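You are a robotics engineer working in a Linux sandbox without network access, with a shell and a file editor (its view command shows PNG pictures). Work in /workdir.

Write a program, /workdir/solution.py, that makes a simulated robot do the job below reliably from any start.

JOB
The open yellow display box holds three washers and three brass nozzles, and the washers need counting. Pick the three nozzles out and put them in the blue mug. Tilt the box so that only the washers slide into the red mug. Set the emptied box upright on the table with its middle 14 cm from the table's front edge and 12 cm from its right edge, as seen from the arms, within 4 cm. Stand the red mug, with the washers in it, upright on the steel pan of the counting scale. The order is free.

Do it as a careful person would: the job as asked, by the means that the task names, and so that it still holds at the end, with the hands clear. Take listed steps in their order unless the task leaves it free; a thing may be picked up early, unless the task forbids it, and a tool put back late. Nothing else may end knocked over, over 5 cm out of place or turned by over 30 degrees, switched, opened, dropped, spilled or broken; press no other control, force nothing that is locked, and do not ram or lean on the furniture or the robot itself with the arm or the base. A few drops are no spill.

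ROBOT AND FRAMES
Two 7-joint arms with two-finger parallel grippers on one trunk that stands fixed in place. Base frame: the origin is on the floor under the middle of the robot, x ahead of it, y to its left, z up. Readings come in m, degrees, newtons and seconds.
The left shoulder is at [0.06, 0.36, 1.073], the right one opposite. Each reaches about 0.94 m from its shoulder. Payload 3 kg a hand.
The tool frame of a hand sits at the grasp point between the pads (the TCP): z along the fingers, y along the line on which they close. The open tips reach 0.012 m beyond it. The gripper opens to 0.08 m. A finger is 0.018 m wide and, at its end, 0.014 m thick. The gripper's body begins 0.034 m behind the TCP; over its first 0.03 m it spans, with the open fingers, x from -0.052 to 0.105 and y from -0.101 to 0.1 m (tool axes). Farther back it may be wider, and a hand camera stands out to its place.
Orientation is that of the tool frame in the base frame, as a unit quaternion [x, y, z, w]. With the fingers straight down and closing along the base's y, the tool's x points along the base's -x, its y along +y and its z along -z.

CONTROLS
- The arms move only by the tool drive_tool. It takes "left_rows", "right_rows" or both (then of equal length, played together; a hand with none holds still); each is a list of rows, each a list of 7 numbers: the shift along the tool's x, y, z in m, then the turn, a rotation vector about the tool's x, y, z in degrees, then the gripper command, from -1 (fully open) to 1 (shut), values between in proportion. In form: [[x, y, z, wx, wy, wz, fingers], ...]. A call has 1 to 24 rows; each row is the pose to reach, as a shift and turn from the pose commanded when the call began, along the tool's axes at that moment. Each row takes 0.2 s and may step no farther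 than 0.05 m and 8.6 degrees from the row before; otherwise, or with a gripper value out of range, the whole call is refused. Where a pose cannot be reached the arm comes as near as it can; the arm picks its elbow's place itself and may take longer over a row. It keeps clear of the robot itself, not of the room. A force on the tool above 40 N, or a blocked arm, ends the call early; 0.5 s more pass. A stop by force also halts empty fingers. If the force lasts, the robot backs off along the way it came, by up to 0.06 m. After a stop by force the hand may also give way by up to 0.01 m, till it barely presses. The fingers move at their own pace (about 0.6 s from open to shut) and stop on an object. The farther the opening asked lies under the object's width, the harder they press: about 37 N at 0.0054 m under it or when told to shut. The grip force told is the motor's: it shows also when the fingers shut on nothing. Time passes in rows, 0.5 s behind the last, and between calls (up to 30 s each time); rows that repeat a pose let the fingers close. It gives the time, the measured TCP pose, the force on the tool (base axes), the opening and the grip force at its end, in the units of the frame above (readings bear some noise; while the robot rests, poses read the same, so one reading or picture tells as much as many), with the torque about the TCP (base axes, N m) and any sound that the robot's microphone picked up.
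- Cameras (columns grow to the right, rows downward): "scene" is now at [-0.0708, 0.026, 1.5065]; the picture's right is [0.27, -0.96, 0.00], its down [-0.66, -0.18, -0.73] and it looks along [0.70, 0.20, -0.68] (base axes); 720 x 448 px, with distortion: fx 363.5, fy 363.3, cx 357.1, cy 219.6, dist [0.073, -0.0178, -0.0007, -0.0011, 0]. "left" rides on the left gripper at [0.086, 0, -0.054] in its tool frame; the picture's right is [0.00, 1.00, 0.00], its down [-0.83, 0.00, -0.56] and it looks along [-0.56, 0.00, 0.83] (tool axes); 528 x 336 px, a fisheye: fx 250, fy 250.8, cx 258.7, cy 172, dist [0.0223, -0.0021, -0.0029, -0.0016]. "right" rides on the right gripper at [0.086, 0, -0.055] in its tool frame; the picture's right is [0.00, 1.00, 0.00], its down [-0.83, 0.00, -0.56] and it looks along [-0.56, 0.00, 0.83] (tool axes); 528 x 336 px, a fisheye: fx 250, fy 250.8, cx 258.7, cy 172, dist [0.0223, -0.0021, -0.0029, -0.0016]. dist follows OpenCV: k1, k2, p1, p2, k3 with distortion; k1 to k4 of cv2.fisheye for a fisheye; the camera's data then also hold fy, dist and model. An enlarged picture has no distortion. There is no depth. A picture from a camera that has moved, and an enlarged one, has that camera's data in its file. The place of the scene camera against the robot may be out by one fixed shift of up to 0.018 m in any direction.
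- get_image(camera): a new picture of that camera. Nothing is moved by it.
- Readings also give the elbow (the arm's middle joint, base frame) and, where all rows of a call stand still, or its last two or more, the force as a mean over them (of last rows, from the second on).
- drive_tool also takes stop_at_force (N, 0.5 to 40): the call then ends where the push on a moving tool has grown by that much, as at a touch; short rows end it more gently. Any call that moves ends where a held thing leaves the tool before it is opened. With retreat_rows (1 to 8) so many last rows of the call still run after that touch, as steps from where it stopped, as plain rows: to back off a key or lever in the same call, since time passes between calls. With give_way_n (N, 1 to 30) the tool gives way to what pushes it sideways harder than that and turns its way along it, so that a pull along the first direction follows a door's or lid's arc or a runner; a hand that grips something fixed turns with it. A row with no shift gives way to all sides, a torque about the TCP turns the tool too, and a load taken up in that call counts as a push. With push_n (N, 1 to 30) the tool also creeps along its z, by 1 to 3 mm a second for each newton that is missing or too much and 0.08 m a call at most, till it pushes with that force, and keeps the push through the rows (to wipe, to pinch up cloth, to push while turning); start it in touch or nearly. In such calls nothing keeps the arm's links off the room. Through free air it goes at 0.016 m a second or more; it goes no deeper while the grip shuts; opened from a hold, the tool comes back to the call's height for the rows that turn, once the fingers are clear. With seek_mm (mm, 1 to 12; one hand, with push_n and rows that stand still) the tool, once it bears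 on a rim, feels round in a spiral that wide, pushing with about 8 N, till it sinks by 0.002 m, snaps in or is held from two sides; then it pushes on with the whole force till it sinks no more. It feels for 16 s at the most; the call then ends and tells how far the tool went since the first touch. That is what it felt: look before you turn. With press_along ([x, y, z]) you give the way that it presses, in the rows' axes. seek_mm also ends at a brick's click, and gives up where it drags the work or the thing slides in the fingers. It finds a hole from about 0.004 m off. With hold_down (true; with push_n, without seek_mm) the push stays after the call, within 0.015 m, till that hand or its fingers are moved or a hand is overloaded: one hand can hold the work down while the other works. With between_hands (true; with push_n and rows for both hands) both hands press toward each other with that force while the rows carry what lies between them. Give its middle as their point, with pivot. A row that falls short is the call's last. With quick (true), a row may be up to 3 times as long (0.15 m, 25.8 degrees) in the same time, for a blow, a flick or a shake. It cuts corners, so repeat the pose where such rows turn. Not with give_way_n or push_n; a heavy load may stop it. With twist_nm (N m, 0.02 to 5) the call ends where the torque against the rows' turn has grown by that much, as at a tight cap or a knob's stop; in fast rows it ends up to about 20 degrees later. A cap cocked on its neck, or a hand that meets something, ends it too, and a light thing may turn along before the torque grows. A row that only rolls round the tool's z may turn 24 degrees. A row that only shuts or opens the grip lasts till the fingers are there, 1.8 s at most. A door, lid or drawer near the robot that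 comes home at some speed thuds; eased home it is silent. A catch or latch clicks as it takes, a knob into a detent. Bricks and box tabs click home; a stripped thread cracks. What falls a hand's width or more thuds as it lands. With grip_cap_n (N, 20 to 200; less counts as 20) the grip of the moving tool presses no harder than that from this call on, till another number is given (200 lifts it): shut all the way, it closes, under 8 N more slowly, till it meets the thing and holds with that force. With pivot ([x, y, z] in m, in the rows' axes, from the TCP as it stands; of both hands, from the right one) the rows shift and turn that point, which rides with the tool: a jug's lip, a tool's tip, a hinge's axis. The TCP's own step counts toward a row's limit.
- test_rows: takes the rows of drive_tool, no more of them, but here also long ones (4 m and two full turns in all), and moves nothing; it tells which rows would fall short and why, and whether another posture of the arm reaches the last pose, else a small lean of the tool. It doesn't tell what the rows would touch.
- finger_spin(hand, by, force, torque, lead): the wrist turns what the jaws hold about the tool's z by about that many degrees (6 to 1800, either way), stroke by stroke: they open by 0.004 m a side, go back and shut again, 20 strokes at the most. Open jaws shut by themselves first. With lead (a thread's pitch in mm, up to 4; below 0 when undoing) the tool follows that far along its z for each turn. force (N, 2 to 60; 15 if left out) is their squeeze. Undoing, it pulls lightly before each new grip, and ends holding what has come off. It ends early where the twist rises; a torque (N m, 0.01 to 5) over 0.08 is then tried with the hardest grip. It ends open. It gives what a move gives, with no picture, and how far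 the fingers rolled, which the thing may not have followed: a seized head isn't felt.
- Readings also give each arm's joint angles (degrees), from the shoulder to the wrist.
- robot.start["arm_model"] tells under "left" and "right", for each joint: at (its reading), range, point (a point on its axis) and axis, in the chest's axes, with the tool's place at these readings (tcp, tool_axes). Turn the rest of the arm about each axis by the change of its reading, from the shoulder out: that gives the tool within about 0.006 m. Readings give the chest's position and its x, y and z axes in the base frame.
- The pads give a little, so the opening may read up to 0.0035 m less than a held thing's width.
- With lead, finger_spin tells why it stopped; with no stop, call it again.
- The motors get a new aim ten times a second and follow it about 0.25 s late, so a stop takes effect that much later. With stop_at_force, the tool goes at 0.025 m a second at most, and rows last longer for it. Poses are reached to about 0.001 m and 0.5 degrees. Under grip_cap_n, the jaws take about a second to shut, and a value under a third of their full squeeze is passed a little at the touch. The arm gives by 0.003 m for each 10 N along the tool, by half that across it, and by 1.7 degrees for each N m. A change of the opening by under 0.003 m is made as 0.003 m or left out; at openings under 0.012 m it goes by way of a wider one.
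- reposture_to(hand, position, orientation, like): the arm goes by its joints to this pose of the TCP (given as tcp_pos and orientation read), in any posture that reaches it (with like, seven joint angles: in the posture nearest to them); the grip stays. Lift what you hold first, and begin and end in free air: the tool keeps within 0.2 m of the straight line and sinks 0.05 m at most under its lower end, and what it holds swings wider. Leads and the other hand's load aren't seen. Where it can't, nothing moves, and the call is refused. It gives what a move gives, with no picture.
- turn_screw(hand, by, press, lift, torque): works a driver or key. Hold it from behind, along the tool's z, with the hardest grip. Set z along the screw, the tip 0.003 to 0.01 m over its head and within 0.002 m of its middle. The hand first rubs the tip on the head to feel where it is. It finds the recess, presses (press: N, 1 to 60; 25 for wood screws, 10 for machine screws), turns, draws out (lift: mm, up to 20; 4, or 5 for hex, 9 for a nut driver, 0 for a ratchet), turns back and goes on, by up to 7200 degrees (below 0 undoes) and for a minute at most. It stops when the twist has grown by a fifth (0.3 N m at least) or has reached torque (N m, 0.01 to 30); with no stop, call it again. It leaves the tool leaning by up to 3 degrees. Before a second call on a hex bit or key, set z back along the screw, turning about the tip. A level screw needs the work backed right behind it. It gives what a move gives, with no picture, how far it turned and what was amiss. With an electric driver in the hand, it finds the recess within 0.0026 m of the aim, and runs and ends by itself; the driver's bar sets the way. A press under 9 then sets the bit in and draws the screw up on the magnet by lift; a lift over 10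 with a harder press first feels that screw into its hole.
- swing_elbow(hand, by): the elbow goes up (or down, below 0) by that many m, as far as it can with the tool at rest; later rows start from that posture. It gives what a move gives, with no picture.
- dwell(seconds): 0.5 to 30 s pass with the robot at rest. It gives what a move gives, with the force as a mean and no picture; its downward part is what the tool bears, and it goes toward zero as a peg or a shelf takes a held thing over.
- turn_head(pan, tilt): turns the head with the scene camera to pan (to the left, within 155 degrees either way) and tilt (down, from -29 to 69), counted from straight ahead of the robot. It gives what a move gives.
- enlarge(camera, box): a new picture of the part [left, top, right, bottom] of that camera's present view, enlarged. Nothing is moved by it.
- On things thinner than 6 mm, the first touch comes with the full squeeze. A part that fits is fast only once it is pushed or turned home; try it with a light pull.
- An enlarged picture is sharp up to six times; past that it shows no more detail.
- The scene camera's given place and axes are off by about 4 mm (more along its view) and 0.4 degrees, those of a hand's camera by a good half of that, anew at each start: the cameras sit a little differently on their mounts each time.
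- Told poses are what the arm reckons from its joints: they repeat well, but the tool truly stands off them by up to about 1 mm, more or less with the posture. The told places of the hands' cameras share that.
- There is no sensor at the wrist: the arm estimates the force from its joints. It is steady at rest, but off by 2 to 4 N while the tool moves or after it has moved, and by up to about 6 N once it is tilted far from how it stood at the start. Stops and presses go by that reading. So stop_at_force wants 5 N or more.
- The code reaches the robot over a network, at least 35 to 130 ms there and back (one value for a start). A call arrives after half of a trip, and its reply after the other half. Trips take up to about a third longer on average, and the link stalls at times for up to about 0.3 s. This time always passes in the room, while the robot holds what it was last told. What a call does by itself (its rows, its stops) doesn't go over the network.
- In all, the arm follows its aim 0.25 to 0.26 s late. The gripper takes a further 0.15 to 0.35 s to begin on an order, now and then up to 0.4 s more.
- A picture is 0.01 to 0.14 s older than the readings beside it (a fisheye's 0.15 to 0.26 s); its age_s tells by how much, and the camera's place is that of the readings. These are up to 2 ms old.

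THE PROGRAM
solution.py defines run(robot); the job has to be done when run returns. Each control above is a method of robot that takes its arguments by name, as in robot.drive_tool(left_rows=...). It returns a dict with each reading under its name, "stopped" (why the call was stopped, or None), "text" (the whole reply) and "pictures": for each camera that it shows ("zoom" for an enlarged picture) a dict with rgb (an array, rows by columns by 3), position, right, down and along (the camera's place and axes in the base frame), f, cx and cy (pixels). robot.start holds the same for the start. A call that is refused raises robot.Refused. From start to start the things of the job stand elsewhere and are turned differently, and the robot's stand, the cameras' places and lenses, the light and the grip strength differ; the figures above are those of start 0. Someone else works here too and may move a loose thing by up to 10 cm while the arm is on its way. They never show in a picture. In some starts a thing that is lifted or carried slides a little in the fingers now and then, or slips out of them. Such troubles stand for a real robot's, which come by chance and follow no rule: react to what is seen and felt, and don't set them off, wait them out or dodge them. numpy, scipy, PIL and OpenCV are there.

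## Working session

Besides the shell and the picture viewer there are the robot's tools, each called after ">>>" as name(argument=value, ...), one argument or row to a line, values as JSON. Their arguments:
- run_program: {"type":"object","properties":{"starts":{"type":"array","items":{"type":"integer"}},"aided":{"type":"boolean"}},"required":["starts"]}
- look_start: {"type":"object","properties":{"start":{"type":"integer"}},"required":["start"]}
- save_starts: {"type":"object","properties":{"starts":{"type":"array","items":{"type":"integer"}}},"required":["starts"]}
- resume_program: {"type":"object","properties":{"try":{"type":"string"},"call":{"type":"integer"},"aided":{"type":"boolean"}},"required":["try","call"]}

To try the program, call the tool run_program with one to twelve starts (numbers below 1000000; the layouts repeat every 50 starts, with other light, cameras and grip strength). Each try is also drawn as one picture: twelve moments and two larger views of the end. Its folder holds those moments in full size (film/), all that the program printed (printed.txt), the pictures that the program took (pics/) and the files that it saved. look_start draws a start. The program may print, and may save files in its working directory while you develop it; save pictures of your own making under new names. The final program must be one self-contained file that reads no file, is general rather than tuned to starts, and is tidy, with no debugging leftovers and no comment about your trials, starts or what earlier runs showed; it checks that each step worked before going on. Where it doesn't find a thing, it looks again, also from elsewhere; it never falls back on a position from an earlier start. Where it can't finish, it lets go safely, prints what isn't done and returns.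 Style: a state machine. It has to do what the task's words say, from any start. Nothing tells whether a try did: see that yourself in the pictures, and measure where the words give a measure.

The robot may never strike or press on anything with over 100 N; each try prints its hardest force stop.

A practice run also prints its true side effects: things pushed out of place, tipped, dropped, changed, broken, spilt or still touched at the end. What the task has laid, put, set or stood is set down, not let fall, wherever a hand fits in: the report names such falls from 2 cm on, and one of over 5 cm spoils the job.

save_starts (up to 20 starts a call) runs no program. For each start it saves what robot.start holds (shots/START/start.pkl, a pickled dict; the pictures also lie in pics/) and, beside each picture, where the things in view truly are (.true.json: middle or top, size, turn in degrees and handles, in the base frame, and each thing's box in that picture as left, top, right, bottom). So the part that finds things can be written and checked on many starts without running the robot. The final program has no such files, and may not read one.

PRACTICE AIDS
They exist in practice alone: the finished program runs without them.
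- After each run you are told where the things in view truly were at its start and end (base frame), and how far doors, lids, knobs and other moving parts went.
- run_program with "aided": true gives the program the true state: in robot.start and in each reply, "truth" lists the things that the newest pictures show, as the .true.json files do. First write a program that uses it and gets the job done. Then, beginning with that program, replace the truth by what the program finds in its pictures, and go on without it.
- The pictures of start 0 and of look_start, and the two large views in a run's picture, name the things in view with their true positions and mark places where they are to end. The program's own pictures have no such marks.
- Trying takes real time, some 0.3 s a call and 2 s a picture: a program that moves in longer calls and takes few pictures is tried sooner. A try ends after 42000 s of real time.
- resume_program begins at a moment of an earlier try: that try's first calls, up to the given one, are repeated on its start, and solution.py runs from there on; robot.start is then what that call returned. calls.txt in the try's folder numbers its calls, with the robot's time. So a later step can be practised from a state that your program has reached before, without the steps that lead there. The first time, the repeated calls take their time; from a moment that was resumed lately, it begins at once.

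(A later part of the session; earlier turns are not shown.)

```bash
cd /workdir && cat build.sh && wc -l src/*.py && cat src/a_head.py src/f_job.py
```

```text
#!/bin/bash
cd /workdir; cat src/a_head.py src/b_arm.py src/c_pic.py src/d_find.py src/e_plan.py src/f_job.py "$@" > solution.py; python -c "import solution" && wc -l solution.py
  240 src/a_head.py
  266 src/b_arm.py
   97 src/c_pic.py
  272 src/d_find.py
  176 src/e_plan.py
  472 src/f_job.py
 1523 total
"""Sort the yellow display box: nozzles to the blue mug, washers to the red mug on the scale.

The right arm brings the box forward to where the left arm reaches it. The left arm picks
the nozzles out, pours the washers over a corner of the box, sets the box on its mark and
carries the red mug to the scale. Lengths are in metres and angles in degrees, in the base
frame unless said otherwise.
"""
from contextlib import suppress
from dataclasses import dataclass
from functools import partial
from itertools import product

import cv2
import numpy as np
from scipy.ndimage import gaussian_filter1d, map_coordinates
from scipy.optimize import least_squares
from scipy.spatial.transform import Rotation

# Sizes of the furniture and the things.
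TABLE_Z = 0.74
BOX_HALF = np.array([0.06, 0.075])
BOX_HEIGHT, BOX_FLOOR, BOX_WALL = 0.05, 0.004, 0.002
MUG_RADIUS, MUG_INNER, MUG_HEIGHT, MUG_FLOOR, MUG_HANDLE = 0.043, 0.037, 0.08, 0.004, 0.075
HANDLE_BOW = np.array([(0.05, 0.068), (0.055, 0.068), (0.06, 0.067), (0.065, 0.064), (0.068, 0.057)])
PAN_HALF = np.array([0.085, 0.125])
PAN_Z, PAN_LIP = 0.82, 0.008
SCALE_HALF, SCALE_AHEAD = np.array([0.165, 0.155]), 0.055
NOZZLE_LENGTH, NOZZLE_HEX, NOZZLE_RADIUS = 0.045, 0.014, 0.012
NOZZLE_GRIP, NOZZLE_LYING = 0.034, 0.009
WASHER_RADIUS, WASHER_THICK = 0.012, 0.003

# What the job asks for.
COUNT = 3
BOX_MARK = np.array([0.14, 0.12])

UP = np.array([0.0, 0.0, 1.0])
FINGERS_DOWN = np.diag([-1.0, 1.0, -1.0])
CAMERA_IN_TOOL = np.array([0.086, 0.0, -0.054])
CAMERA_SLANT = 34.0
FULL_OPENING, WIDE_OPENING, GRIP_OPENING, FINGERTIP = 0.08, 0.036, 0.026, 0.012


class Setback(Exception):
    """A step did not work out; the state machine looks again and goes on from what it sees."""


# ---------------------------------------------------------------- geometry

def rotation(axis, degrees):
    """Rotation matrix about a unit axis."""
    x, y, z = axis
    cross = np.array([[0, -z, y], [z, 0, -x], [-y, x, 0]])
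    angle = np.radians(degrees)
    return np.eye(3) + np.sin(angle) * cross + (1 - np.cos(angle)) * cross @ cross


def heading(degrees):
    """Level unit vector(s) in the given direction(s)."""
    angle = np.radians(degrees)
    return np.stack([np.cos(angle), np.sin(angle), np.zeros_like(angle)], axis=-1)


def bearing(vector):
    return float(np.degrees(np.arctan2(vector[1], vector[0])))


def wrapped(degrees, middle=0.0, period=360.0):
    return (degrees - middle + period / 2) % period - period / 2 + middle


def at_height(point, z):
    return np.array([point[0], point[1], z])


def level_distance(a, b):
    return float(np.hypot(a[0] - b[0], a[1] - b[1]))


def circle(middle, radius):
    return middle + radius * heading(np.arange(0, 360, 30))


def grid(xs, ys, zs):
    return np.array(list(product(xs, ys, zs)), float)


@dataclass
class Pose:
    """A frame: its origin, and its axes as columns."""
    point: np.ndarray
    axes: np.ndarray

    def __matmul__(self, other):
        return Pose(self.point + self.axes @ other.point, self.axes @ other.axes)

    def inverse(self):
        return Pose(-self.axes.T @ self.point, self.axes.T)

    def place(self, local):
        return np.asarray(local) @ self.axes.T + self.point

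    def shifted(self, by):
        return Pose(self.point + by, self.axes)

    @property
    def yaw(self):
        return bearing(self.axes[:, 0])


def upright(point, yaw):
    return Pose(np.asarray(point, float), rotation(UP, yaw))


def tool_pose(point, yaw, lean=0.0):
    """Fingers down with the camera looking along yaw; a positive lean raises the camera."""
    return Pose(np.asarray(point, float), rotation(UP, yaw) @ rotation((0, 1, 0), lean) @ FINGERS_DOWN)


def view_pose(target, yaw, height, slant):
    """Tool pose whose camera sees the target from that height, slanting, clear of the fingers."""
    tool = tool_pose(np.zeros(3), yaw, CAMERA_SLANT - 8 - slant)
    camera = target + height * (UP - np.tan(np.radians(slant)) * heading(yaw))
    return tool.shifted(camera - tool.place(CAMERA_IN_TOOL))


def eased(count):
    """Fractions of a path that start and end slowly; the largest step is under 1.5 / count."""
    t = np.arange(1, count + 1) / count
    return t * t * (3 - 2 * t)


# ---------------------------------------------------------------- things and room

@dataclass
class Mug:
    """The middle of its foot, and the way its handle points if that has been seen."""
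    point: np.ndarray
    handle: float = None

    @property
    def rim(self):
        return self.point + MUG_HEIGHT * UP

    def solids(self):
        if self.handle is None:
            return [Solid(self.rim, (0, 0), 0, MUG_HANDLE)]
        middle = self.rim + (MUG_RADIUS + MUG_HANDLE) / 2 * heading(self.handle)
        return [Solid(self.rim, (0, 0), 0, MUG_RADIUS),
                Solid(middle, ((MUG_HANDLE - MUG_RADIUS) / 2, 0.008), self.handle)]


@dataclass
class Nozzle:
    """The place under the middle of its tip; for a lying one, also the way the tip points."""
    foot: np.ndarray
    lying: float = None

    @property
    def tip(self):
        return self.foot + (NOZZLE_GRIP if self.lying is None else NOZZLE_LYING) * UP

    @property
    def hexagon(self):
        return self.foot if self.lying is None else self.foot - (NOZZLE_GRIP - NOZZLE_HEX / 2) * heading(self.lying)

    @property
    def top(self):
        return self.hexagon + (NOZZLE_LENGTH if self.lying is None else 2 * NOZZLE_RADIUS) * UP

    def solids(self):
        if self.lying is None:
            return [Solid(self.foot + NOZZLE_HEX * UP, (0, 0), 0, NOZZLE_RADIUS),
                    Solid(self.top, (0, 0), 0, NOZZLE_RADIUS / 2)]
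        return [Solid(self.top, (NOZZLE_HEX / 2, NOZZLE_RADIUS), self.lying),
                Solid(self.tip + NOZZLE_RADIUS / 2 * UP, (NOZZLE_RADIUS, NOZZLE_RADIUS / 2), self.lying)]


@dataclass
class Solid:
    """An upright block, grown by a radius, that reaches down from its top."""
    top: np.ndarray
    half: tuple
    yaw: float
    radius: float = 0.0

    def distance(self, points):
        local = (points - self.top) @ rotation(UP, self.yaw)
        out = np.abs(local[..., :2]) - self.half
        aside = np.linalg.norm(np.maximum(out, 0), axis=-1) + np.minimum(out.max(axis=-1), 0) - self.radius
        return np.maximum(aside, local[..., 2])


def box_solids(box):
    walls = []
    for axis, sign in product((0, 1), (-1, 1)):
        middle, half = np.array([0, 0, BOX_HEIGHT]), BOX_HALF.copy()
        middle[axis], half[axis] = sign * (BOX_HALF[axis] - BOX_WALL / 2), BOX_WALL / 2
        walls.append(Solid(box.place(middle), half, box.yaw))
    return walls


def scale_solid(pan):
    return Solid(pan.place([-SCALE_AHEAD, 0, PAN_LIP]), SCALE_HALF, pan.yaw)


def distances(points, solids):
    return np.min([solid.distance(points) for solid in solids], axis=0)


def clearance(points, solids):
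    return float(distances(points, solids).min())


def finger_points(opening):
    """Points on the two fingers, in tool axes."""
    profile = [(FINGERTIP, 0, 0.014), (0.004, 0, 0.015), (-0.005, 0, 0.016), (-0.012, 0.006, 0.02),
               (-0.021, 0.011, 0.026), (-0.034, 0.011, 0.026)]
    return np.array([(x, side * (opening / 2 + y), z) for z, inner, outer in profile
                     for x, y, side in product((-0.01, 0, 0.01), np.linspace(inner, outer, 4), (-1, 1))])


def hand_in_view(opening):
    """The corners of the parts of the hand that its own camera sees, in tool axes."""
    finger = np.array([(0.012, -0.003, 0.015), (0.012, 0.017, 0.015), (-0.012, -0.003, 0.015),
                       (-0.012, 0.002, -0.034), (0.018, 0.01, -0.034), (0.018, 0.04, -0.03)]) + [0, opening / 2, 0]
    palm = [grid((0.025,), (y, y + 0.05), (-0.031, -0.07)) for y in (-0.1, -0.05, 0, 0.05)]
    return [finger, finger * [1, -1, 1], *palm]


HAND_POINTS = np.vstack([
    grid((-0.022, 0, 0.022), np.linspace(-0.101, 0.101, 15), (-0.034,)),
    grid((-0.03, 0.03), np.linspace(-0.101, 0.101, 9), (-0.06, -0.1)),
    grid((-0.055,), (-0.018, 0.018), (-0.045, -0.086)),
    grid((0.075, 0.09, 0.108), (-0.018, 0.018), (-0.047, -0.085)),
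    grid((-0.045, 0, 0.045), (-0.045, 0, 0.045), (-0.15, -0.22, -0.29))])
WIDE_HAND, OPEN_HAND, SHUT_HAND = (np.vstack([finger_points(opening), HAND_POINTS])
                                   for opening in (WIDE_OPENING, GRIP_OPENING, 0))
BOX_POINTS = np.array([(x, y, z) for x, y, z in grid(np.linspace(-1, 1, 9), np.linspace(-1, 1, 9), (0, 0.5, 1))
                       if max(abs(x), abs(y)) == 1]) * [*BOX_HALF, BOX_HEIGHT]

# ---------------------------------------------------------------- the job

class Job:
    """The state machine. A state is a method that does one step, checks it and returns the next state.

    inspect_box is the hub: it chooses each step from what it sees. A setback in any state leads
    to recover, and from there by way of survey back to the hub.
    """
    MOST_STATES, MOST_SETBACKS, MOST_SEARCHES, MOST_POURS = 200, 15, 3, 3
    LEFT_REACH = 0.79

    # The hand that looks, with the place, yaw and lean of its tool, for as long as things are missing.
    LOOKOUTS = [("right", (0.5, -0.2), 0, 15), ("left", (0.5, 0.25), 0, 15), ("left", (0.68, 0.17), 0, 5),
                ("left", (0.6, 0.12), 0, 5), ("left", (0.55, 0.45), -30, 20), ("left", (0.45, 0.05), -60, 20),
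                ("right", (0.68, -0.2), 0, 15), ("right", (0.42, -0.3), 30, 25), ("left", (0.72, 0.3), -45, 10),
                ("right", (0.62, -0.05), 60, 15)]

    def __init__(self, robot):
        self.robot = robot
        readings = robot.dwell(seconds=0.5)
        self.left, self.right = Arm(robot, "left", readings), Arm(robot, "right", readings)
        self.scene = Scene()
        self.setbacks = self.searches = self.pours = 0
        self.nozzles, self.hexagon, self.under_way = [], None, False
        self.delivered, self.brass = 0, 0.0
        self.failed_grips = []
        self.pour, self.strays, self.washers_seen = None, [], 0
        self.box_set_down = False

    def run(self):
        state = self.survey
        for _ in range(self.MOST_STATES):
            try:
                state = state()
            except (Setback, self.robot.Refused) as trouble:
                print(f"{state.__name__}: {trouble}")
                self.setbacks += 1
                state = self.recover if self.setbacks < self.MOST_SETBACKS else None
            if state is None:
                break
        self.finish()

    # States: getting the picture

    def survey(self):
        for hand, place, yaw, lean in self.LOOKOUTS:
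            if self.scene.missing():
                arm = self.use(self.left if hand == "left" else self.right)
                arm.go_to_look(tool_pose(at_height(place, TABLE_Z + 0.34 + 0.02 * (self.setbacks % 3)), yaw, lean))
                self.scene.add_missing(arm.picture())
        if self.scene.missing():
            raise Setback("not found: " + ", ".join(self.scene.missing()))
        return self.count_nozzles if self.under_way else self.inspect_box

    def inspect_box(self):
        scene = self.scene
        arm = self.use(self.nearer_arm())
        close_ups = self.look_into_box(arm)
        self.nozzles = nozzles_in_box(close_ups, scene["box"]) if self.delivered < COUNT else []
        washers = self.pours == 0 or any(washers_in_box(close_up, scene["box"]) for close_up in close_ups)
        to_pour = washers and self.pours < self.MOST_POURS and not scene.mug_on_pan()
        if washers:
            self.washers_seen = 0
        if arm is self.right and (self.nozzles or to_pour):
            return self.fetch_box
        if self.nozzles:
            return self.pick_nozzle
        if self.delivered < COUNT and self.searches < self.MOST_SEARCHES:
            return self.seek_nozzle
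        if to_pour:
            return self.bring_box_to_mug
        if not scene.mug_on_pan():
            return self.carry_mug if washers else self.check_washers
        return None if scene.box_on_mark() and self.box_set_down else self.put_box_on_mark

    def recover(self):
        for arm in (self.left, self.right):
            if arm.holding:
                arm.put_back()
            elif arm.opening == 0:
                arm.release(0.008)
        return self.survey

    # States: the box

    def fetch_box(self):
        self.shift_box(self.right, self.scene.box_spot(0.14, self.left, self.LEFT_REACH - 0.06))
        return self.inspect_box

    def put_box_on_mark(self):
        arm = self.use(self.nearer_arm())
        spot = self.scene.box_spot(0.01, arm, self.LEFT_REACH)
        if level_distance(spot.point, self.scene.mark()) > 0.02:
            self.look_at(self.use(self.left), "blue mug", 0.15, 10)
            raise Setback("there is no room for the box on its mark")
        self.shift_box(arm, spot)
        return self.inspect_box

    # States: the nozzles

    def pick_nozzle(self):
        arm = self.use(self.left)
        tool, nozzle = self.plan_pick(arm)
        if tool is None:
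            return self.drag_nozzle
        self.hover_over_nozzle(arm, nozzle, tool)
        self.take(arm, tool, 0.004, 0.025)
        self.hexagon, self.under_way = tool.inverse().place(nozzle.hexagon + NOZZLE_HEX / 2 * UP), True
        return self.carry_nozzle

    def drag_nozzle(self):
        """Draws a nozzle that the fingers cannot get round into the open, under the fingertips."""
        arm, nozzle = self.left, self.nozzles[self.setbacks % len(self.nozzles)]
        tools, stroke = nozzle_drags(nozzle, self.around(nozzle))
        tool = next((tool for tool in tools if arm.ease(arm.route(tool)) > 10), None)
        if tool is None:
            raise Setback("a nozzle lies out of reach")
        self.hover_over_nozzle(arm, nozzle, tool)
        arm.open(0.0)
        if arm.feel(tool.shifted(-0.012 * UP)):
            arm.draw(stroke)
        self.failed_grips.clear()
        raise Setback("a nozzle could not be gripped where it was and had to be drawn out")

    def carry_nozzle(self):
        arm, scene = self.left, self.scene
        mug = scene["blue mug"]
        above = mug.rim + 0.06 * UP
        lifted = Pose(at_height(arm.pose.point, above[2]), arm.pose.axes)
        goal = arm.easiest(tool_pose(above, tool.yaw + 180) for tool in self.releases())
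        if goal is None:
            raise Setback("the blue mug is out of reach")

        def danger(ground):
            off_edges = scene["table's corner"].inverse().place(ground)[:, :2].min(axis=1)
            off_corners = np.linalg.norm(np.abs(scene["box"].inverse().place(ground)[:, :2]) - BOX_HALF, axis=1)
            gaps = [distances(ground, scene["red mug"].solids()), off_edges, off_corners,
< truncated lines 388-420 >
...self.nozzles = self.look_for_nozzles(arm, place)
            if self.nozzles:
                self.nozzles = self.look_for_nozzles(arm, self.nozzles[0].foot)
            if self.nozzles:
                return self.pick_nozzle
        self.searches += 1
        return self.count_nozzles

    # States: the washers

    def bring_box_to_mug(self):
        arm = self.use(self.left)
        self.look_at(arm, "red mug", 0.17, 10)
        pour = self.pour = self.plan_pour(arm)
        self.take_box(arm, pour.grip)
        path = pour.approach(self.scene["box"]) + pour.tilting(pour.READY, pour.BRINK, 4)
        arm.follow(arm.line(arm.pose, path[0], 0.5) + path[1:])
        return self.empty_box

    def empty_box(self):
        if self.watch_red_mug() > 0.015:
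            raise Setback("the red mug has been moved")
        self.left.follow(self.pour.tilting(self.pour.BRINK, self.pour.EMPTY, 1.5))
        self.pours += 1
        self.robot.dwell(seconds=1)
        return self.set_box_down

    def set_box_down(self):
        arm, pour = self.use(self.left), self.pour
        for spot in (self.scene.box_spot(0.02, arm, self.LEFT_REACH), self.scene["box"]):
            path = pour.tilting(pour.EMPTY, pour.READY, 5) + pour.approach(spot)[::-1]
            if arm.ease(path + arm.line(path[-1], spot @ pour.grip.tool)) > 5:
                break
        arm.follow(path)
        self.leave_box(arm, pour.grip, spot)
        return self.inspect_box

    def check_washers(self):
        arm = self.use(self.left)
        wide = self.look_at(arm, "red mug", 0.15, 5)
        mug = self.scene["red mug"]
        inside = find_washers(arm.close_up(wide, circle(mug.rim, MUG_RADIUS)), mug.point, MUG_RADIUS,
                              mug.point[2] + MUG_FLOOR, 0.3)
        self.strays = washers_on_table(self.look_around(arm, mug.point), mug.point, self.scene.solids())
        self.washers_seen = len(inside)
        return self.return_washers if self.strays and self.pours < self.MOST_POURS else self.carry_mug

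    def return_washers(self):
        """Puts the washers that missed the mug back into the box, to be poured again."""
        arm, box, solids = self.left, self.scene["box"], self.scene.solids()
        for place in self.strays:
            tool = arm.easiest(tool for tool in washer_grips(place) if self.merit(tool, solids, 0.012, WIDE_HAND) > 4)
            goal = arm.easiest(tool_pose(box.point + 0.027 * UP, box.yaw + turn) for turn in (0, 180, 90, 270))
            if tool is None or goal is None:
                return self.carry_mug
            arm.open(WIDE_OPENING)
            arm.go(tool.shifted(0.03 * UP))
            self.take(arm, tool, 0.012, 0.028)
            arm.go(goal, 0.6)
            arm.release(0.008)
        return self.inspect_box

    def carry_mug(self):
        arm, scene = self.use(self.left), self.scene
        for turn in (0, -90, -160):
            self.look_at(arm, "red mug", 0.17, 10, turn)
            if scene["red mug"].handle is not None:
                break
        else:
            raise Setback("the red mug's handle does not show")
        grip, end = self.plan_mug_carry(arm)
        arm.open(GRIP_OPENING)
        arm.go(grip.shifted(scene["red mug"].point + 0.07 * UP))
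        if self.recheck(arm, "red mug") > 0.015:
            raise Setback("the red mug has been moved")
        self.take(arm, grip.shifted(scene["red mug"].point), 0.002, 0.009)
        above = (end @ grip).shifted(0.025 * UP)
        arm.follow(arm.through([Pose(at_height(arm.pose.point, above.point[2]), grip.axes), above], 0.5))
        arm.set_down(end @ grip)
        scene.seen["red mug"] = Mug(end.point)
        self.look_at(arm, "red mug", 0.15, 35)
        if not scene.mug_on_pan():
            raise Setback("the red mug does not stand on the pan")
        return self.inspect_box

    def finish(self):
        for arm in (self.left, self.right):
            with suppress(Setback, self.robot.Refused):
                if arm.holding:
                    arm.put_back()
            with suppress(Setback, self.robot.Refused):
                if arm.holding:
                    arm.feel(Pose(at_height(arm.pose.point, TABLE_Z), arm.pose.axes))
                if arm.opening == 0:
                    arm.release()
                arm.park()
        checks = {"three nozzles in the blue mug": self.delivered >= COUNT,
                  "the washers in the red mug": self.washers_seen and not self.strays,
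                  "the box on its mark": self.scene.box_on_mark(),
                  "the red mug on the scale's pan": self.scene.mug_on_pan()}
        undone = [what for what, done in checks.items() if not done]
        if undone:
            print("Not done: " + "; ".join(undone))
        elif self.washers_seen < COUNT:
            print(f"All steps are done, but only {self.washers_seen} of the washers could be told apart in the red mug; "
                  "none shows in the box or around the mug.")
        else:
            print("The job is done.")

    # Looking

    def use(self, arm):
        """Takes the other arm out of this one's way."""
        (self.right if arm is self.left else self.left).park()
        return arm

    def nearer_arm(self):
        near = level_distance(self.scene["box"].point, self.left.shoulder) < self.LEFT_REACH
        return self.left if near else self.right

    def turns(self):
        """Two sides to look from, which change after each setback and each fruitless search."""
        return np.array([-60, -165]) + 45 * ((self.setbacks + self.searches) % 3)

    def look_at(self, arm, name, height, slant, turn=0):
        """A picture aimed at the thing's rim, from higher up and other sides if it does not show at first."""
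        for higher, aside in ((0, 0), (0, 0), (0.1, 0), (0.1, -70), (0, 0)):
            thing = self.scene[name]
            rim = thing.point + (BOX_HEIGHT if name == "box" else MUG_HEIGHT) * UP
            arm.aim(rim, height + higher, slant, turn + aside)
            picture = arm.picture()
            moved = self.scene.update(name, picture)
            if moved is not None and moved < 0.03 and not higher:
                return picture
        return self.scene.lose(name)

    def recheck(self, arm, name):
        """Tells how far the thing has moved, as seen from where the hand hovers or else from higher up."""
        for _ in range(3):
            moved = self.scene.update(name, arm.picture())
            if moved is not None:
                return moved
            arm.move(arm.pose.shifted(0.04 * UP))
        raise Setback(f"the {name} does not show under the hand")

    def look_into_box(self, arm):
        """Close-ups of the box from two sides. Where it shows in both also tells how the camera sits."""
        scene, wides, close_ups = self.scene, [], []
        for turn in self.turns():
            wides.append(self.look_at(arm, "box", 0.2, 20, turn))
            close_ups.append(arm.close_up(wides[-1], scene["box"].place(BOX_POINTS)))
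        shift = camera_shift(wides, scene["box"])
        if shift is None or np.linalg.norm(arm.camera_shift + shift) > 0.016:
            raise Setback("the box does not show at the same place from two sides")
        arm.camera_shift += shift
        for picture in wides + close_ups:
            picture.position += picture.tool.axes @ shift
        for wide in wides:
            scene.update("box", wide)
            for mug in ("red mug", "blue mug"):
                scene.update(mug, wide, least=0.03)
        return close_ups

    def look_around(self, arm, place):
        """Close-ups of the table around the place from two sides."""
        close_ups = []
        for turn in self.turns():
            arm.aim(place, 0.24, 15, turn)
            close_ups.append(arm.close_up(arm.picture(), circle(place, 0.15)))
        return close_ups

    def look_for_nozzles(self, arm, place):
        return nozzles_on_table(self.look_around(arm, place), place, self.scene.solids())

    def watch_red_mug(self):
        """Tells how far the red mug has moved, as the free hand sees it from the side."""
        arm, rim = self.right, self.scene["red mug"].rim
        for yaws in ((105, 90, 120), (75, 60, 135)):
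            goal = arm.easiest(view_pose(rim, yaw, 0.37, slant) for slant in (52, 56) for yaw in yaws)
            if goal is not None:
                arm.go_to_look(goal)
                moved = self.scene.update("red mug", arm.close_up(arm.picture(), circle(rim, 0.15)), least=0.015)
                if moved is not None:
                    return moved
        return 0.0

    # Choosing and taking grips

    def merit(self, tool, solids, enough, hand=OPEN_HAND):
        """Millimetres of room for the open hand, as far as they count; less for a grip that has failed."""
        failed = sum(1 + (np.linalg.norm(tool.axes - other.axes) < 0.5)
                     for other in self.failed_grips if np.linalg.norm(tool.point - other.point) < 0.015)
        return 1000 * min(clearance(tool.place(hand), solids), enough) - 5 * failed

    def around(self, nozzle):
        return self.scene.solids() + [solid for other in self.nozzles if other is not nozzle for solid in other.solids()]

    def plan_pick(self, arm):
        """The best grip that has room for the fingers, and its nozzle; None twice if there is none."""
        options = [(cost, tool, nozzle) for nozzle in self.nozzles for cost, tool in nozzle_grips(nozzle)]
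        best, best_merit = (None, None), -np.inf
        for cost, tool, nozzle in sorted(options, key=lambda option: option[0]):
            if 12 - cost <= best_merit:
                break
            room = self.merit(tool, self.around(nozzle), 0.012)
            if room > 2.5 and room - cost > best_merit and arm.ease(arm.route(tool)) > 10:
                best, best_merit = (tool, nozzle), room - cost
        return best

    def hover_over_nozzle(self, arm, nozzle, tool):
        arm.open(GRIP_OPENING)
        arm.go(Pose(at_height(tool.point, TABLE_Z + 0.11), tool.axes))
        if nozzle.foot[2] > TABLE_Z and self.recheck(arm, "box") > 0.007:
            raise Setback("the box has been moved")

    def take(self, arm, tool, thinnest, thickest):
        self.failed_grips.append(tool)
        arm.take(tool, thinnest, thickest)
        self.failed_grips.pop()

    def take_box(self, arm, grip):
        planned = self.scene["box"]
        arm.open(GRIP_OPENING)
        arm.go((planned @ grip.tool).shifted(0.07 * UP))
        if self.recheck(arm, "box") > 0.012 or abs(self.scene["box"].yaw - planned.yaw) > 8:
            raise Setback("the box has been moved")
        tool = self.scene["box"] @ grip.tool
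        arm.move(tool.shifted(0.045 * UP), 0.6)
        self.take(arm, tool, 0.001, 0.006)
        self.box_set_down = False

    def leave_box(self, arm, grip, spot):
        self.scene.seen["box"] = spot
        arm.set_down(spot @ grip.tool)
        self.box_set_down = True

    def shift_box(self, arm, spot):
        """Carries the box level to the spot: just above the table, or over the mugs where one is near the way."""
        box, solids = self.scene["box"], self.scene.solids(but="box")
        contents = [solid for nozzle in self.nozzles for solid in nozzle.solids()]
        way = np.linspace(box.place(BOX_POINTS), spot.place(BOX_POINTS), 12)
        lift = 0.015 if clearance(way, solids) > min(0.025, clearance(way[0], solids) - 0.003) else MUG_HEIGHT + 0.025

        def path(grip):
            return [(place @ grip.tool).shifted(lift * UP) for place in (box, spot)]

        def merit(grip):
            start, end = box @ grip.tool, spot @ grip.tool
            ease = arm.ease(arm.route(start) + arm.through(path(grip) + [end], start=start))
            return (min(self.merit(start, solids, 0.03), self.merit(end, solids, 0.03)) + min(ease, 30)
                    + 3 * self.merit(start, solids + contents, 0.01) - 100 * np.hypot(*grip.tool.point[:2]))
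        grip = max(wall_grips((0, 1, -1), 0), key=merit)
        self.take_box(arm, grip)
        box = self.scene["box"]
        arm.follow(arm.through(path(grip), 0.5))
        self.leave_box(arm, grip, spot)

    def releases(self):
        return nozzle_releases(self.scene["blue mug"], -self.hexagon[0], -60 - 120 * self.delivered)

    def plan_pour(self, arm):
        """The grip and the way to pour that leave the most room to the hand and to the arm's joints."""
        box, mug, solids = self.scene["box"], self.scene["red mug"], self.scene.solids(but="box")
        best, best_merit = None, -np.inf
        for grip in wall_grips((1,), -15):
            tool = box @ grip.tool
            angles, ease = arm.linkage.follow(arm.angles, arm.route(tool) + arm.line(tool, tool.shifted(0.1 * UP)))
            if angles is None or clearance(tool.place(OPEN_HAND), solids) < 0.005:
                continue
            for turn in (-90, -105, -75, -120, -60, 90, 105, 75, 120):
                pour = Pour(grip, mug, arm.outward(mug.point) + turn)
                path = pour.approach(box)[::2] + pour.tilting(pour.READY, pour.EMPTY, 6)
                room = min(clearance(pose.place(HAND_POINTS), solids) for pose in path[::2])
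                merit = (min(ease, arm.linkage.follow(angles, path)[1], 40) + self.merit(tool, solids, min(room, 0.025))
                         - 0.03 * abs(wrapped(pour.yaw - box.yaw)) - 10 * (turn > 0))
                if merit > best_merit and room > 0:
                    best, best_merit = pour, merit
        if best is None:
            raise Setback("the box cannot be tilted over the red mug from where it stands")
        return best

    def plan_mug_carry(self, arm):
        """A grip on the red mug, and the place on the pan that the arm reaches with it."""
        mug, pan, solids = self.scene["red mug"], self.scene["pan"], self.scene.solids(but="red mug")
        near_side = arm.outward(pan.point) + 180

        def merit(grip):
            tool = grip.shifted(mug.point)
            return (self.merit(tool, solids, 0.03) + min(arm.ease(arm.route(tool)), 30)
                    - 0.05 * abs(wrapped(bearing(grip.point) - near_side)) - 0.05 * abs(wrapped(tool.yaw - 90)))
        for grip in sorted(rim_grips(mug), key=merit, reverse=True)[:8]:
            lifted = grip.shifted(at_height(mug.point, PAN_Z + 0.025))
            angles, _ = arm.linkage.follow(arm.angles, arm.route(lifted))
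            for back, turn in product((0, 0.015, 0.03), (0, 30, -30, 60, -60)):
                end = upright(pan.point + back * heading(near_side), near_side + turn - bearing(grip.point))
                path = arm.through([(end @ grip).shifted(z * UP) for z in (0.025, 0, 0.05)], start=lifted)
                if angles is not None and arm.linkage.follow(angles, path)[1] > 10:
                    return grip, end
        raise Setback("the red mug cannot be carried to the pan")


def run(robot):
    Job(robot).run()
```

```bash
cd /workdir && sed -n 118,175p src/f_job.py; cat src/b_arm.py
```

```text
        self.hover_over_nozzle(arm, nozzle, tool)
        arm.open(0.0)
        if arm.feel(tool.shifted(-0.012 * UP)):
            arm.draw(stroke)
        self.failed_grips.clear()
        raise Setback("a nozzle could not be gripped where it was and had to be drawn out")

    def carry_nozzle(self):
        arm, scene = self.left, self.scene
        mug = scene["blue mug"]
        above = mug.rim + 0.06 * UP
        lifted = Pose(at_height(arm.pose.point, above[2]), arm.pose.axes)
        goal = arm.easiest(tool_pose(above, tool.yaw + 180) for tool in self.releases())
        if goal is None:
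            raise Setback("the blue mug is out of reach")

        def danger(ground):
            off_edges = scene["table's corner"].inverse().place(ground)[:, :2].min(axis=1)
            off_corners = np.linalg.norm(np.abs(scene["box"].inverse().place(ground)[:, :2]) - BOX_HALF, axis=1)
            gaps = [distances(ground, scene["red mug"].solids()), off_edges, off_corners,
                    scale_solid(scene["pan"]).distance(ground)]
            return np.array([2, 2, 1, 1]) @ np.maximum(1 - np.array(gaps) / 0.06, 0) ** 2
        arm.follow(arm.line(arm.pose, lifted, 0.7) + bowed(arm.line(lifted, goal, 0.6), danger))
        return self.carry_nozzle if self.recheck(arm, "blue mug") > 0.015 else self.lower_nozzle

    def lower_nozzle(self):
        arm = self.left
        rim = self.scene["blue mug"].rim[2]
        for tool in self.releases():
            above = Pose(at_height(tool.point, rim + 0.05), tool.axes)
            if arm.ease(arm.through([above, tool])) < 5:
                continue
            arm.move(above, 0.6)
            if not arm.feel(tool) or arm.pose.point[2] < rim - 0.008:
                arm.release(0.006)
                return self.count_nozzles
            arm.move(above, 0.6)
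        raise Setback("the nozzle does not go down into the blue mug")

    def count_nozzles(self):
        arm = self.use(self.left)
        wide = self.look_at(arm, "blue mug", 0.15, 5)
        mug = self.scene["blue mug"]
        brass = brass_in(arm.close_up(wide, circle(mug.rim, MUG_RADIUS)), mug)
        self.delivered += brass > self.brass + 0.05
        self.brass, self.under_way = brass, False
        return self.inspect_box

    def seek_nozzle(self):
        arm, scene = self.use(self.left), self.scene
        start, end = scene["box"].point, scene["blue mug"].point
        for place in arm.drops + [start + share * (end - start) for share in (0.15, 0.5, 0.9)]:
            self.nozzles = self.look_for_nozzles(arm, place)
            if self.nozzles:
                self.nozzles = self.look_for_nozzles(arm, self.nozzles[0].foot)
            if self.nozzles:
                return self.pick_nozzle
        self.searches += 1
# ---------------------------------------------------------------- the arms

class Linkage:
    """The joints of one arm, to foresee whether and in what posture it follows a path."""

    def __init__(self, model, chest):
        self.rest = np.array(model["at"], float)
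        self.low, self.high = np.array(model["range"], float).T
        self.points = chest.place(model["point"])
        axes = np.array(model["axis"]) @ chest.axes.T
        self.axes = axes / np.linalg.norm(axes, axis=1, keepdims=True)
        self.tool = chest @ Pose(np.array(model["tcp"]),
                                 Rotation.from_matrix(np.transpose(model["tool_axes"])).as_matrix())

    def forward(self, angles):
        turned, moved = np.eye(3), np.zeros(3)
        points, axes = [], []
        for point, axis, angle in zip(self.points, self.axes, angles - self.rest):
            points.append(turned @ point + moved)
            axes.append(turned @ axis)
            turned = turned @ rotation(axis, angle)
            moved = points[-1] - turned @ point
        return Pose(moved, turned) @ self.tool, np.array(points), np.array(axes)

    def solve(self, angles, goal):
        """The nearest joint angles that reach the goal, or None."""
        for _ in range(12):
            tool, points, axes = self.forward(angles)
            off = goal.axes @ tool.axes.T
            error = np.r_[goal.point - tool.point, 0.15 * (off - off.T)[[2, 0, 1], [1, 2, 0]]]
            if error @ error < 0.001 ** 2:
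                return angles
            jacobian = np.vstack([np.cross(axes, tool.point - points).T, 0.3 * axes.T])
            step = np.degrees(jacobian.T @ np.linalg.solve(jacobian @ jacobian.T + 1e-4 * np.eye(6), error))
            angles = np.clip(angles + step * min(1, 12 / np.abs(step).max()), self.low, self.high)
        return None

    def follow(self, angles, path):
        """The last angles and the ease of the path: degrees to spare at the joints' ends, less jerks."""
        ease = 90.0
        for goal in path:
            after = self.solve(angles, goal)
            if after is None:
                return None, -np.inf
            spare = np.minimum(after - self.low, self.high - after).min()
            ease = min(ease, spare, 60 - 2 * np.abs(after - angles).max())
            angles = after
        return angles, ease


class Arm:
    """One arm with its hand and camera. Both arms share the dict of the latest readings."""
    TRAVEL_Z = TABLE_Z + 0.175
    TOUCH, GRIP = 7, 40

    def __init__(self, robot, name, state):
        self.robot, self.name, self.state = robot, name, state
        chest = Pose(np.array(robot.start["chest position"]), np.transpose(robot.start["chest axes"]))
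        self.linkage = Linkage(robot.start["arm_model"][name], chest)
        self.shoulder = self.linkage.points[0]
        self.side = 1 if name == "left" else -1
        self.opening = min(self.width, FULL_OPENING)
        self.camera_shift = np.zeros(3)
        self.taken_at = None
        self.drops = []

    @property
    def holding(self):
        return self.taken_at is not None

    @property
    def pose(self):
        return Pose(np.array(self.state[self.name + "_tcp_pos"]),
                    Rotation.from_quat(self.state[self.name + "_orientation"]).as_matrix())

    @property
    def angles(self):
        return np.array(self.state[self.name + "_joint angles"], float)

    @property
    def width(self):
        return self.state[self.name + "_gripper_width"]

    def outward(self, point):
        return bearing(point - self.shoulder)

    # Paths

    def yaw_and_tilt(self, pose):
        """Splits an orientation into a yaw within the wrist's travel and the tilt that remains."""
        turn = pose.axes @ FINGERS_DOWN
        yaw = np.degrees(np.arctan2(turn[1, 0] - turn[0, 1], turn[0, 0] + turn[1, 1]))
        yaw = wrapped(yaw, self.outward(pose.point) - 45 * self.side)
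        return yaw, Rotation.from_matrix(rotation(UP, -yaw) @ turn).as_rotvec(degrees=True)

    def line(self, start, goal, pace=1.0):
        (yaw0, tilt0), (yaw1, tilt1) = self.yaw_and_tilt(start), self.yaw_and_tilt(goal)
        turn = abs(yaw1 - yaw0) + np.linalg.norm(tilt1 - tilt0)
        steps = max(np.linalg.norm(goal.point - start.point) / 0.045, turn / 8) / pace
        return [Pose(start.point + t * (goal.point - start.point),
                     rotation(UP, yaw0 + t * (yaw1 - yaw0))
                     @ Rotation.from_rotvec(tilt0 + t * (tilt1 - tilt0), degrees=True).as_matrix() @ FINGERS_DOWN)
                for t in eased(int(1.5 * steps) + 1)]

    def through(self, goals, pace=1.0, start=None):
        path = [start or self.pose]
        for goal in goals:
            path += self.line(path[-1], goal, pace)
        return path[1:]

    def route(self, goal, pace=1.0, start=None):
        """A path to the goal that crosses the table above everything on it."""
        start = start or self.pose
        ends = [end.shifted((self.TRAVEL_Z - end.point[2]) * UP)
                for end in (start, goal) if end.point[2] < self.TRAVEL_Z - 0.005]
        return self.through(ends + [goal], pace, start)

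    def raised(self, least):
        """The pose straight above the present one that is clear of the things."""
        return self.pose.shifted(max(least, self.TRAVEL_Z - self.pose.point[2]) * UP)

    def ease(self, path):
        return self.linkage.follow(self.angles, path)[1]

    def easiest(self, goals):
        """The first of the goals that the arm reaches with ease, else the easiest, else None."""
        best, best_ease = None, 3.0
        for goal in goals:
            ease = self.ease(self.route(goal))
            if ease > 15:
                return goal
            if ease > best_ease:
                best, best_ease = goal, ease
        return best

    # Motion

    def drive(self, rows, **options):
        fingers = 1 - 2 * self.opening / FULL_OPENING
        rows = [[*map(float, row), float(fingers)] for row in rows]
        reply = self.robot.drive_tool(**{self.name + "_rows": rows}, **options)
        self.state.update(reply)
        if self.holding and self.width < 0.001:
            self.taken_at = None
            self.drops.insert(0, at_height(self.pose.point, TABLE_Z))
            raise Setback(f"the {self.name} hand lost what it held")
        return reply["stopped"]

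    def play(self, path, **options):
        """Drives along the path and tells whether it was stopped."""
        path = path + path[-1:]
        calls = -(-len(path) // 24)
        size = -(-len(path) // calls)
        for first in range(0, len(path), size):
            base = self.pose.inverse()
            steps = [base @ pose for pose in path[first:first + size]]
            rows = [np.r_[step.point, Rotation.from_matrix(step.axes).as_rotvec(degrees=True)] for step in steps]
            if self.drive(limited(rows), **options):
                return True
            miss = self.pose.inverse() @ path[first:first + size][-1]
            if np.linalg.norm(miss.point) > 0.008 or np.trace(miss.axes) < 1 + 2 * np.cos(np.radians(4)):
                raise Setback(f"the {self.name} arm fell short")
        return False

    def follow(self, path):
        if self.play(path):
            raise Setback(f"the {self.name} arm was stopped on its way")

    def move(self, goal, pace=1.0):
        self.follow(self.line(self.pose, goal, pace))

    def go(self, goal, pace=1.0):
        self.follow(self.route(goal, pace))

    def feel(self, goal):
        """Moves slowly toward the goal and tells whether something, felt twice, is in the way."""
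        return all(self.play(self.line(self.pose, goal, 0.5), stop_at_force=self.TOUCH) for _ in range(2))

    def draw(self, stroke):
        """Slides the fingertips by the stroke while they press on what is under them."""
        self.drive([np.r_[t * stroke @ self.pose.axes, 0, 0, 0] for t in np.linspace(0.1, 1, 10)], push_n=self.TOUCH)

    def park(self):
        goal = tool_pose([0.4, 0.6 * self.side, 1.13], 0)
        if np.linalg.norm(self.pose.point - goal.point) > 0.02:
            self.go(goal)

    # Hand

    def open(self, opening):
        if abs(opening - self.opening) > 0.001:
            self.opening = opening
            self.drive([np.zeros(6)] * 2)

    def take(self, tool, thinnest, thickest):
        """Comes down to the pose, shuts the hand and checks that it holds something of that width."""
        if self.feel(tool):
            raise Setback(f"the {self.name} hand met something before it had reached its grip")
        self.opening = 0.0
        self.drive([np.zeros(6)] * 6, grip_cap_n=self.GRIP)
        if not thinnest <= self.width <= thickest:
            raise Setback(f"the {self.name} hand shut to {self.width * 1000:.1f} mm and does not hold the thing")
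        self.taken_at = tool

    def release(self, by=0.02):
        """Opens the hand a little, backs the fingers off if they jam against a wall, and rises clear."""
        self.taken_at = None
        self.open(min(self.width + by, FULL_OPENING))
        if self.width < self.opening - 0.001:
            self.open(max(self.width - 0.003, 0))
        self.move(self.raised(0.05), 0.7)

    def set_down(self, tool):
        """Lowers what the hand holds until it bears on what is under it, and lets go."""
        if not self.feel(tool.shifted(-0.012 * UP)) or self.pose.point[2] > tool.point[2] + 0.02:
            raise Setback(f"the {self.name} hand did not feel its load come to rest where it should")
        self.release(0.014)

    def put_back(self):
        """Returns what the hand holds, level again, to where it was taken."""
        lifted = self.raised(0.05)
        self.follow(self.through([lifted, Pose(at_height(self.taken_at.point, lifted.point[2]), self.taken_at.axes)], 0.5))
        self.set_down(self.taken_at)

    # Camera

    def aim(self, target, height, slant, turn=0):
        """Takes the camera to see the target, looking along the arm but for the turn, as nearly as it can."""
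        goal = self.easiest(view_pose(target, self.outward(target) + (turn + off) * self.side, height, slant + more)
                            for more in (0, 15, 30) for off in (0, 20, -20, 45, -45, 90))
        if goal is None:
            raise Setback(f"the {self.name} camera cannot be brought to look at {target.round(2)}")
        self.go_to_look(goal)

    def go_to_look(self, goal):
        """Goes to the pose with the fingers out of the camera's way; they open only above the things."""
        if self.opening < FULL_OPENING and self.pose.point[2] < self.TRAVEL_Z - 0.005:
            self.move(self.raised(0))
        self.open(FULL_OPENING)
        self.go(goal)

    def picture(self):
        data = self.robot.get_image(camera=self.name)["pictures"][self.name]
        return Picture(data, self.pose, self.width, self.camera_shift)

    def close_up(self, wide, points):
        """An enlarged picture of the part of a wide one that shows the points."""
        pixels = wide.project(points)
        low = np.clip(pixels.min(axis=0), 0, wide.size - 20)
        high = np.clip(pixels.max(axis=0), low + 20, wide.size)
        data = self.robot.enlarge(camera=self.name, box=[int(v) for v in (*low, *high)])["pictures"]["zoom"]
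        return Picture(data, self.pose, self.width, self.camera_shift)


def limited(rows):
    """The rows, each held back as far as needed to stay within the step that a row may make."""
    kept = [np.zeros(6)]
    for row in rows:
        step = row - kept[-1]
        turn = (Rotation.from_rotvec(kept[-1][3:], degrees=True).inv()
                * Rotation.from_rotvec(row[3:], degrees=True)).magnitude()
        excess = max(np.linalg.norm(step[:3]) / 0.049, np.degrees(turn) / 8.4, 1.0)
        kept.append(kept[-1] + step / excess)
    return kept[1:]
```

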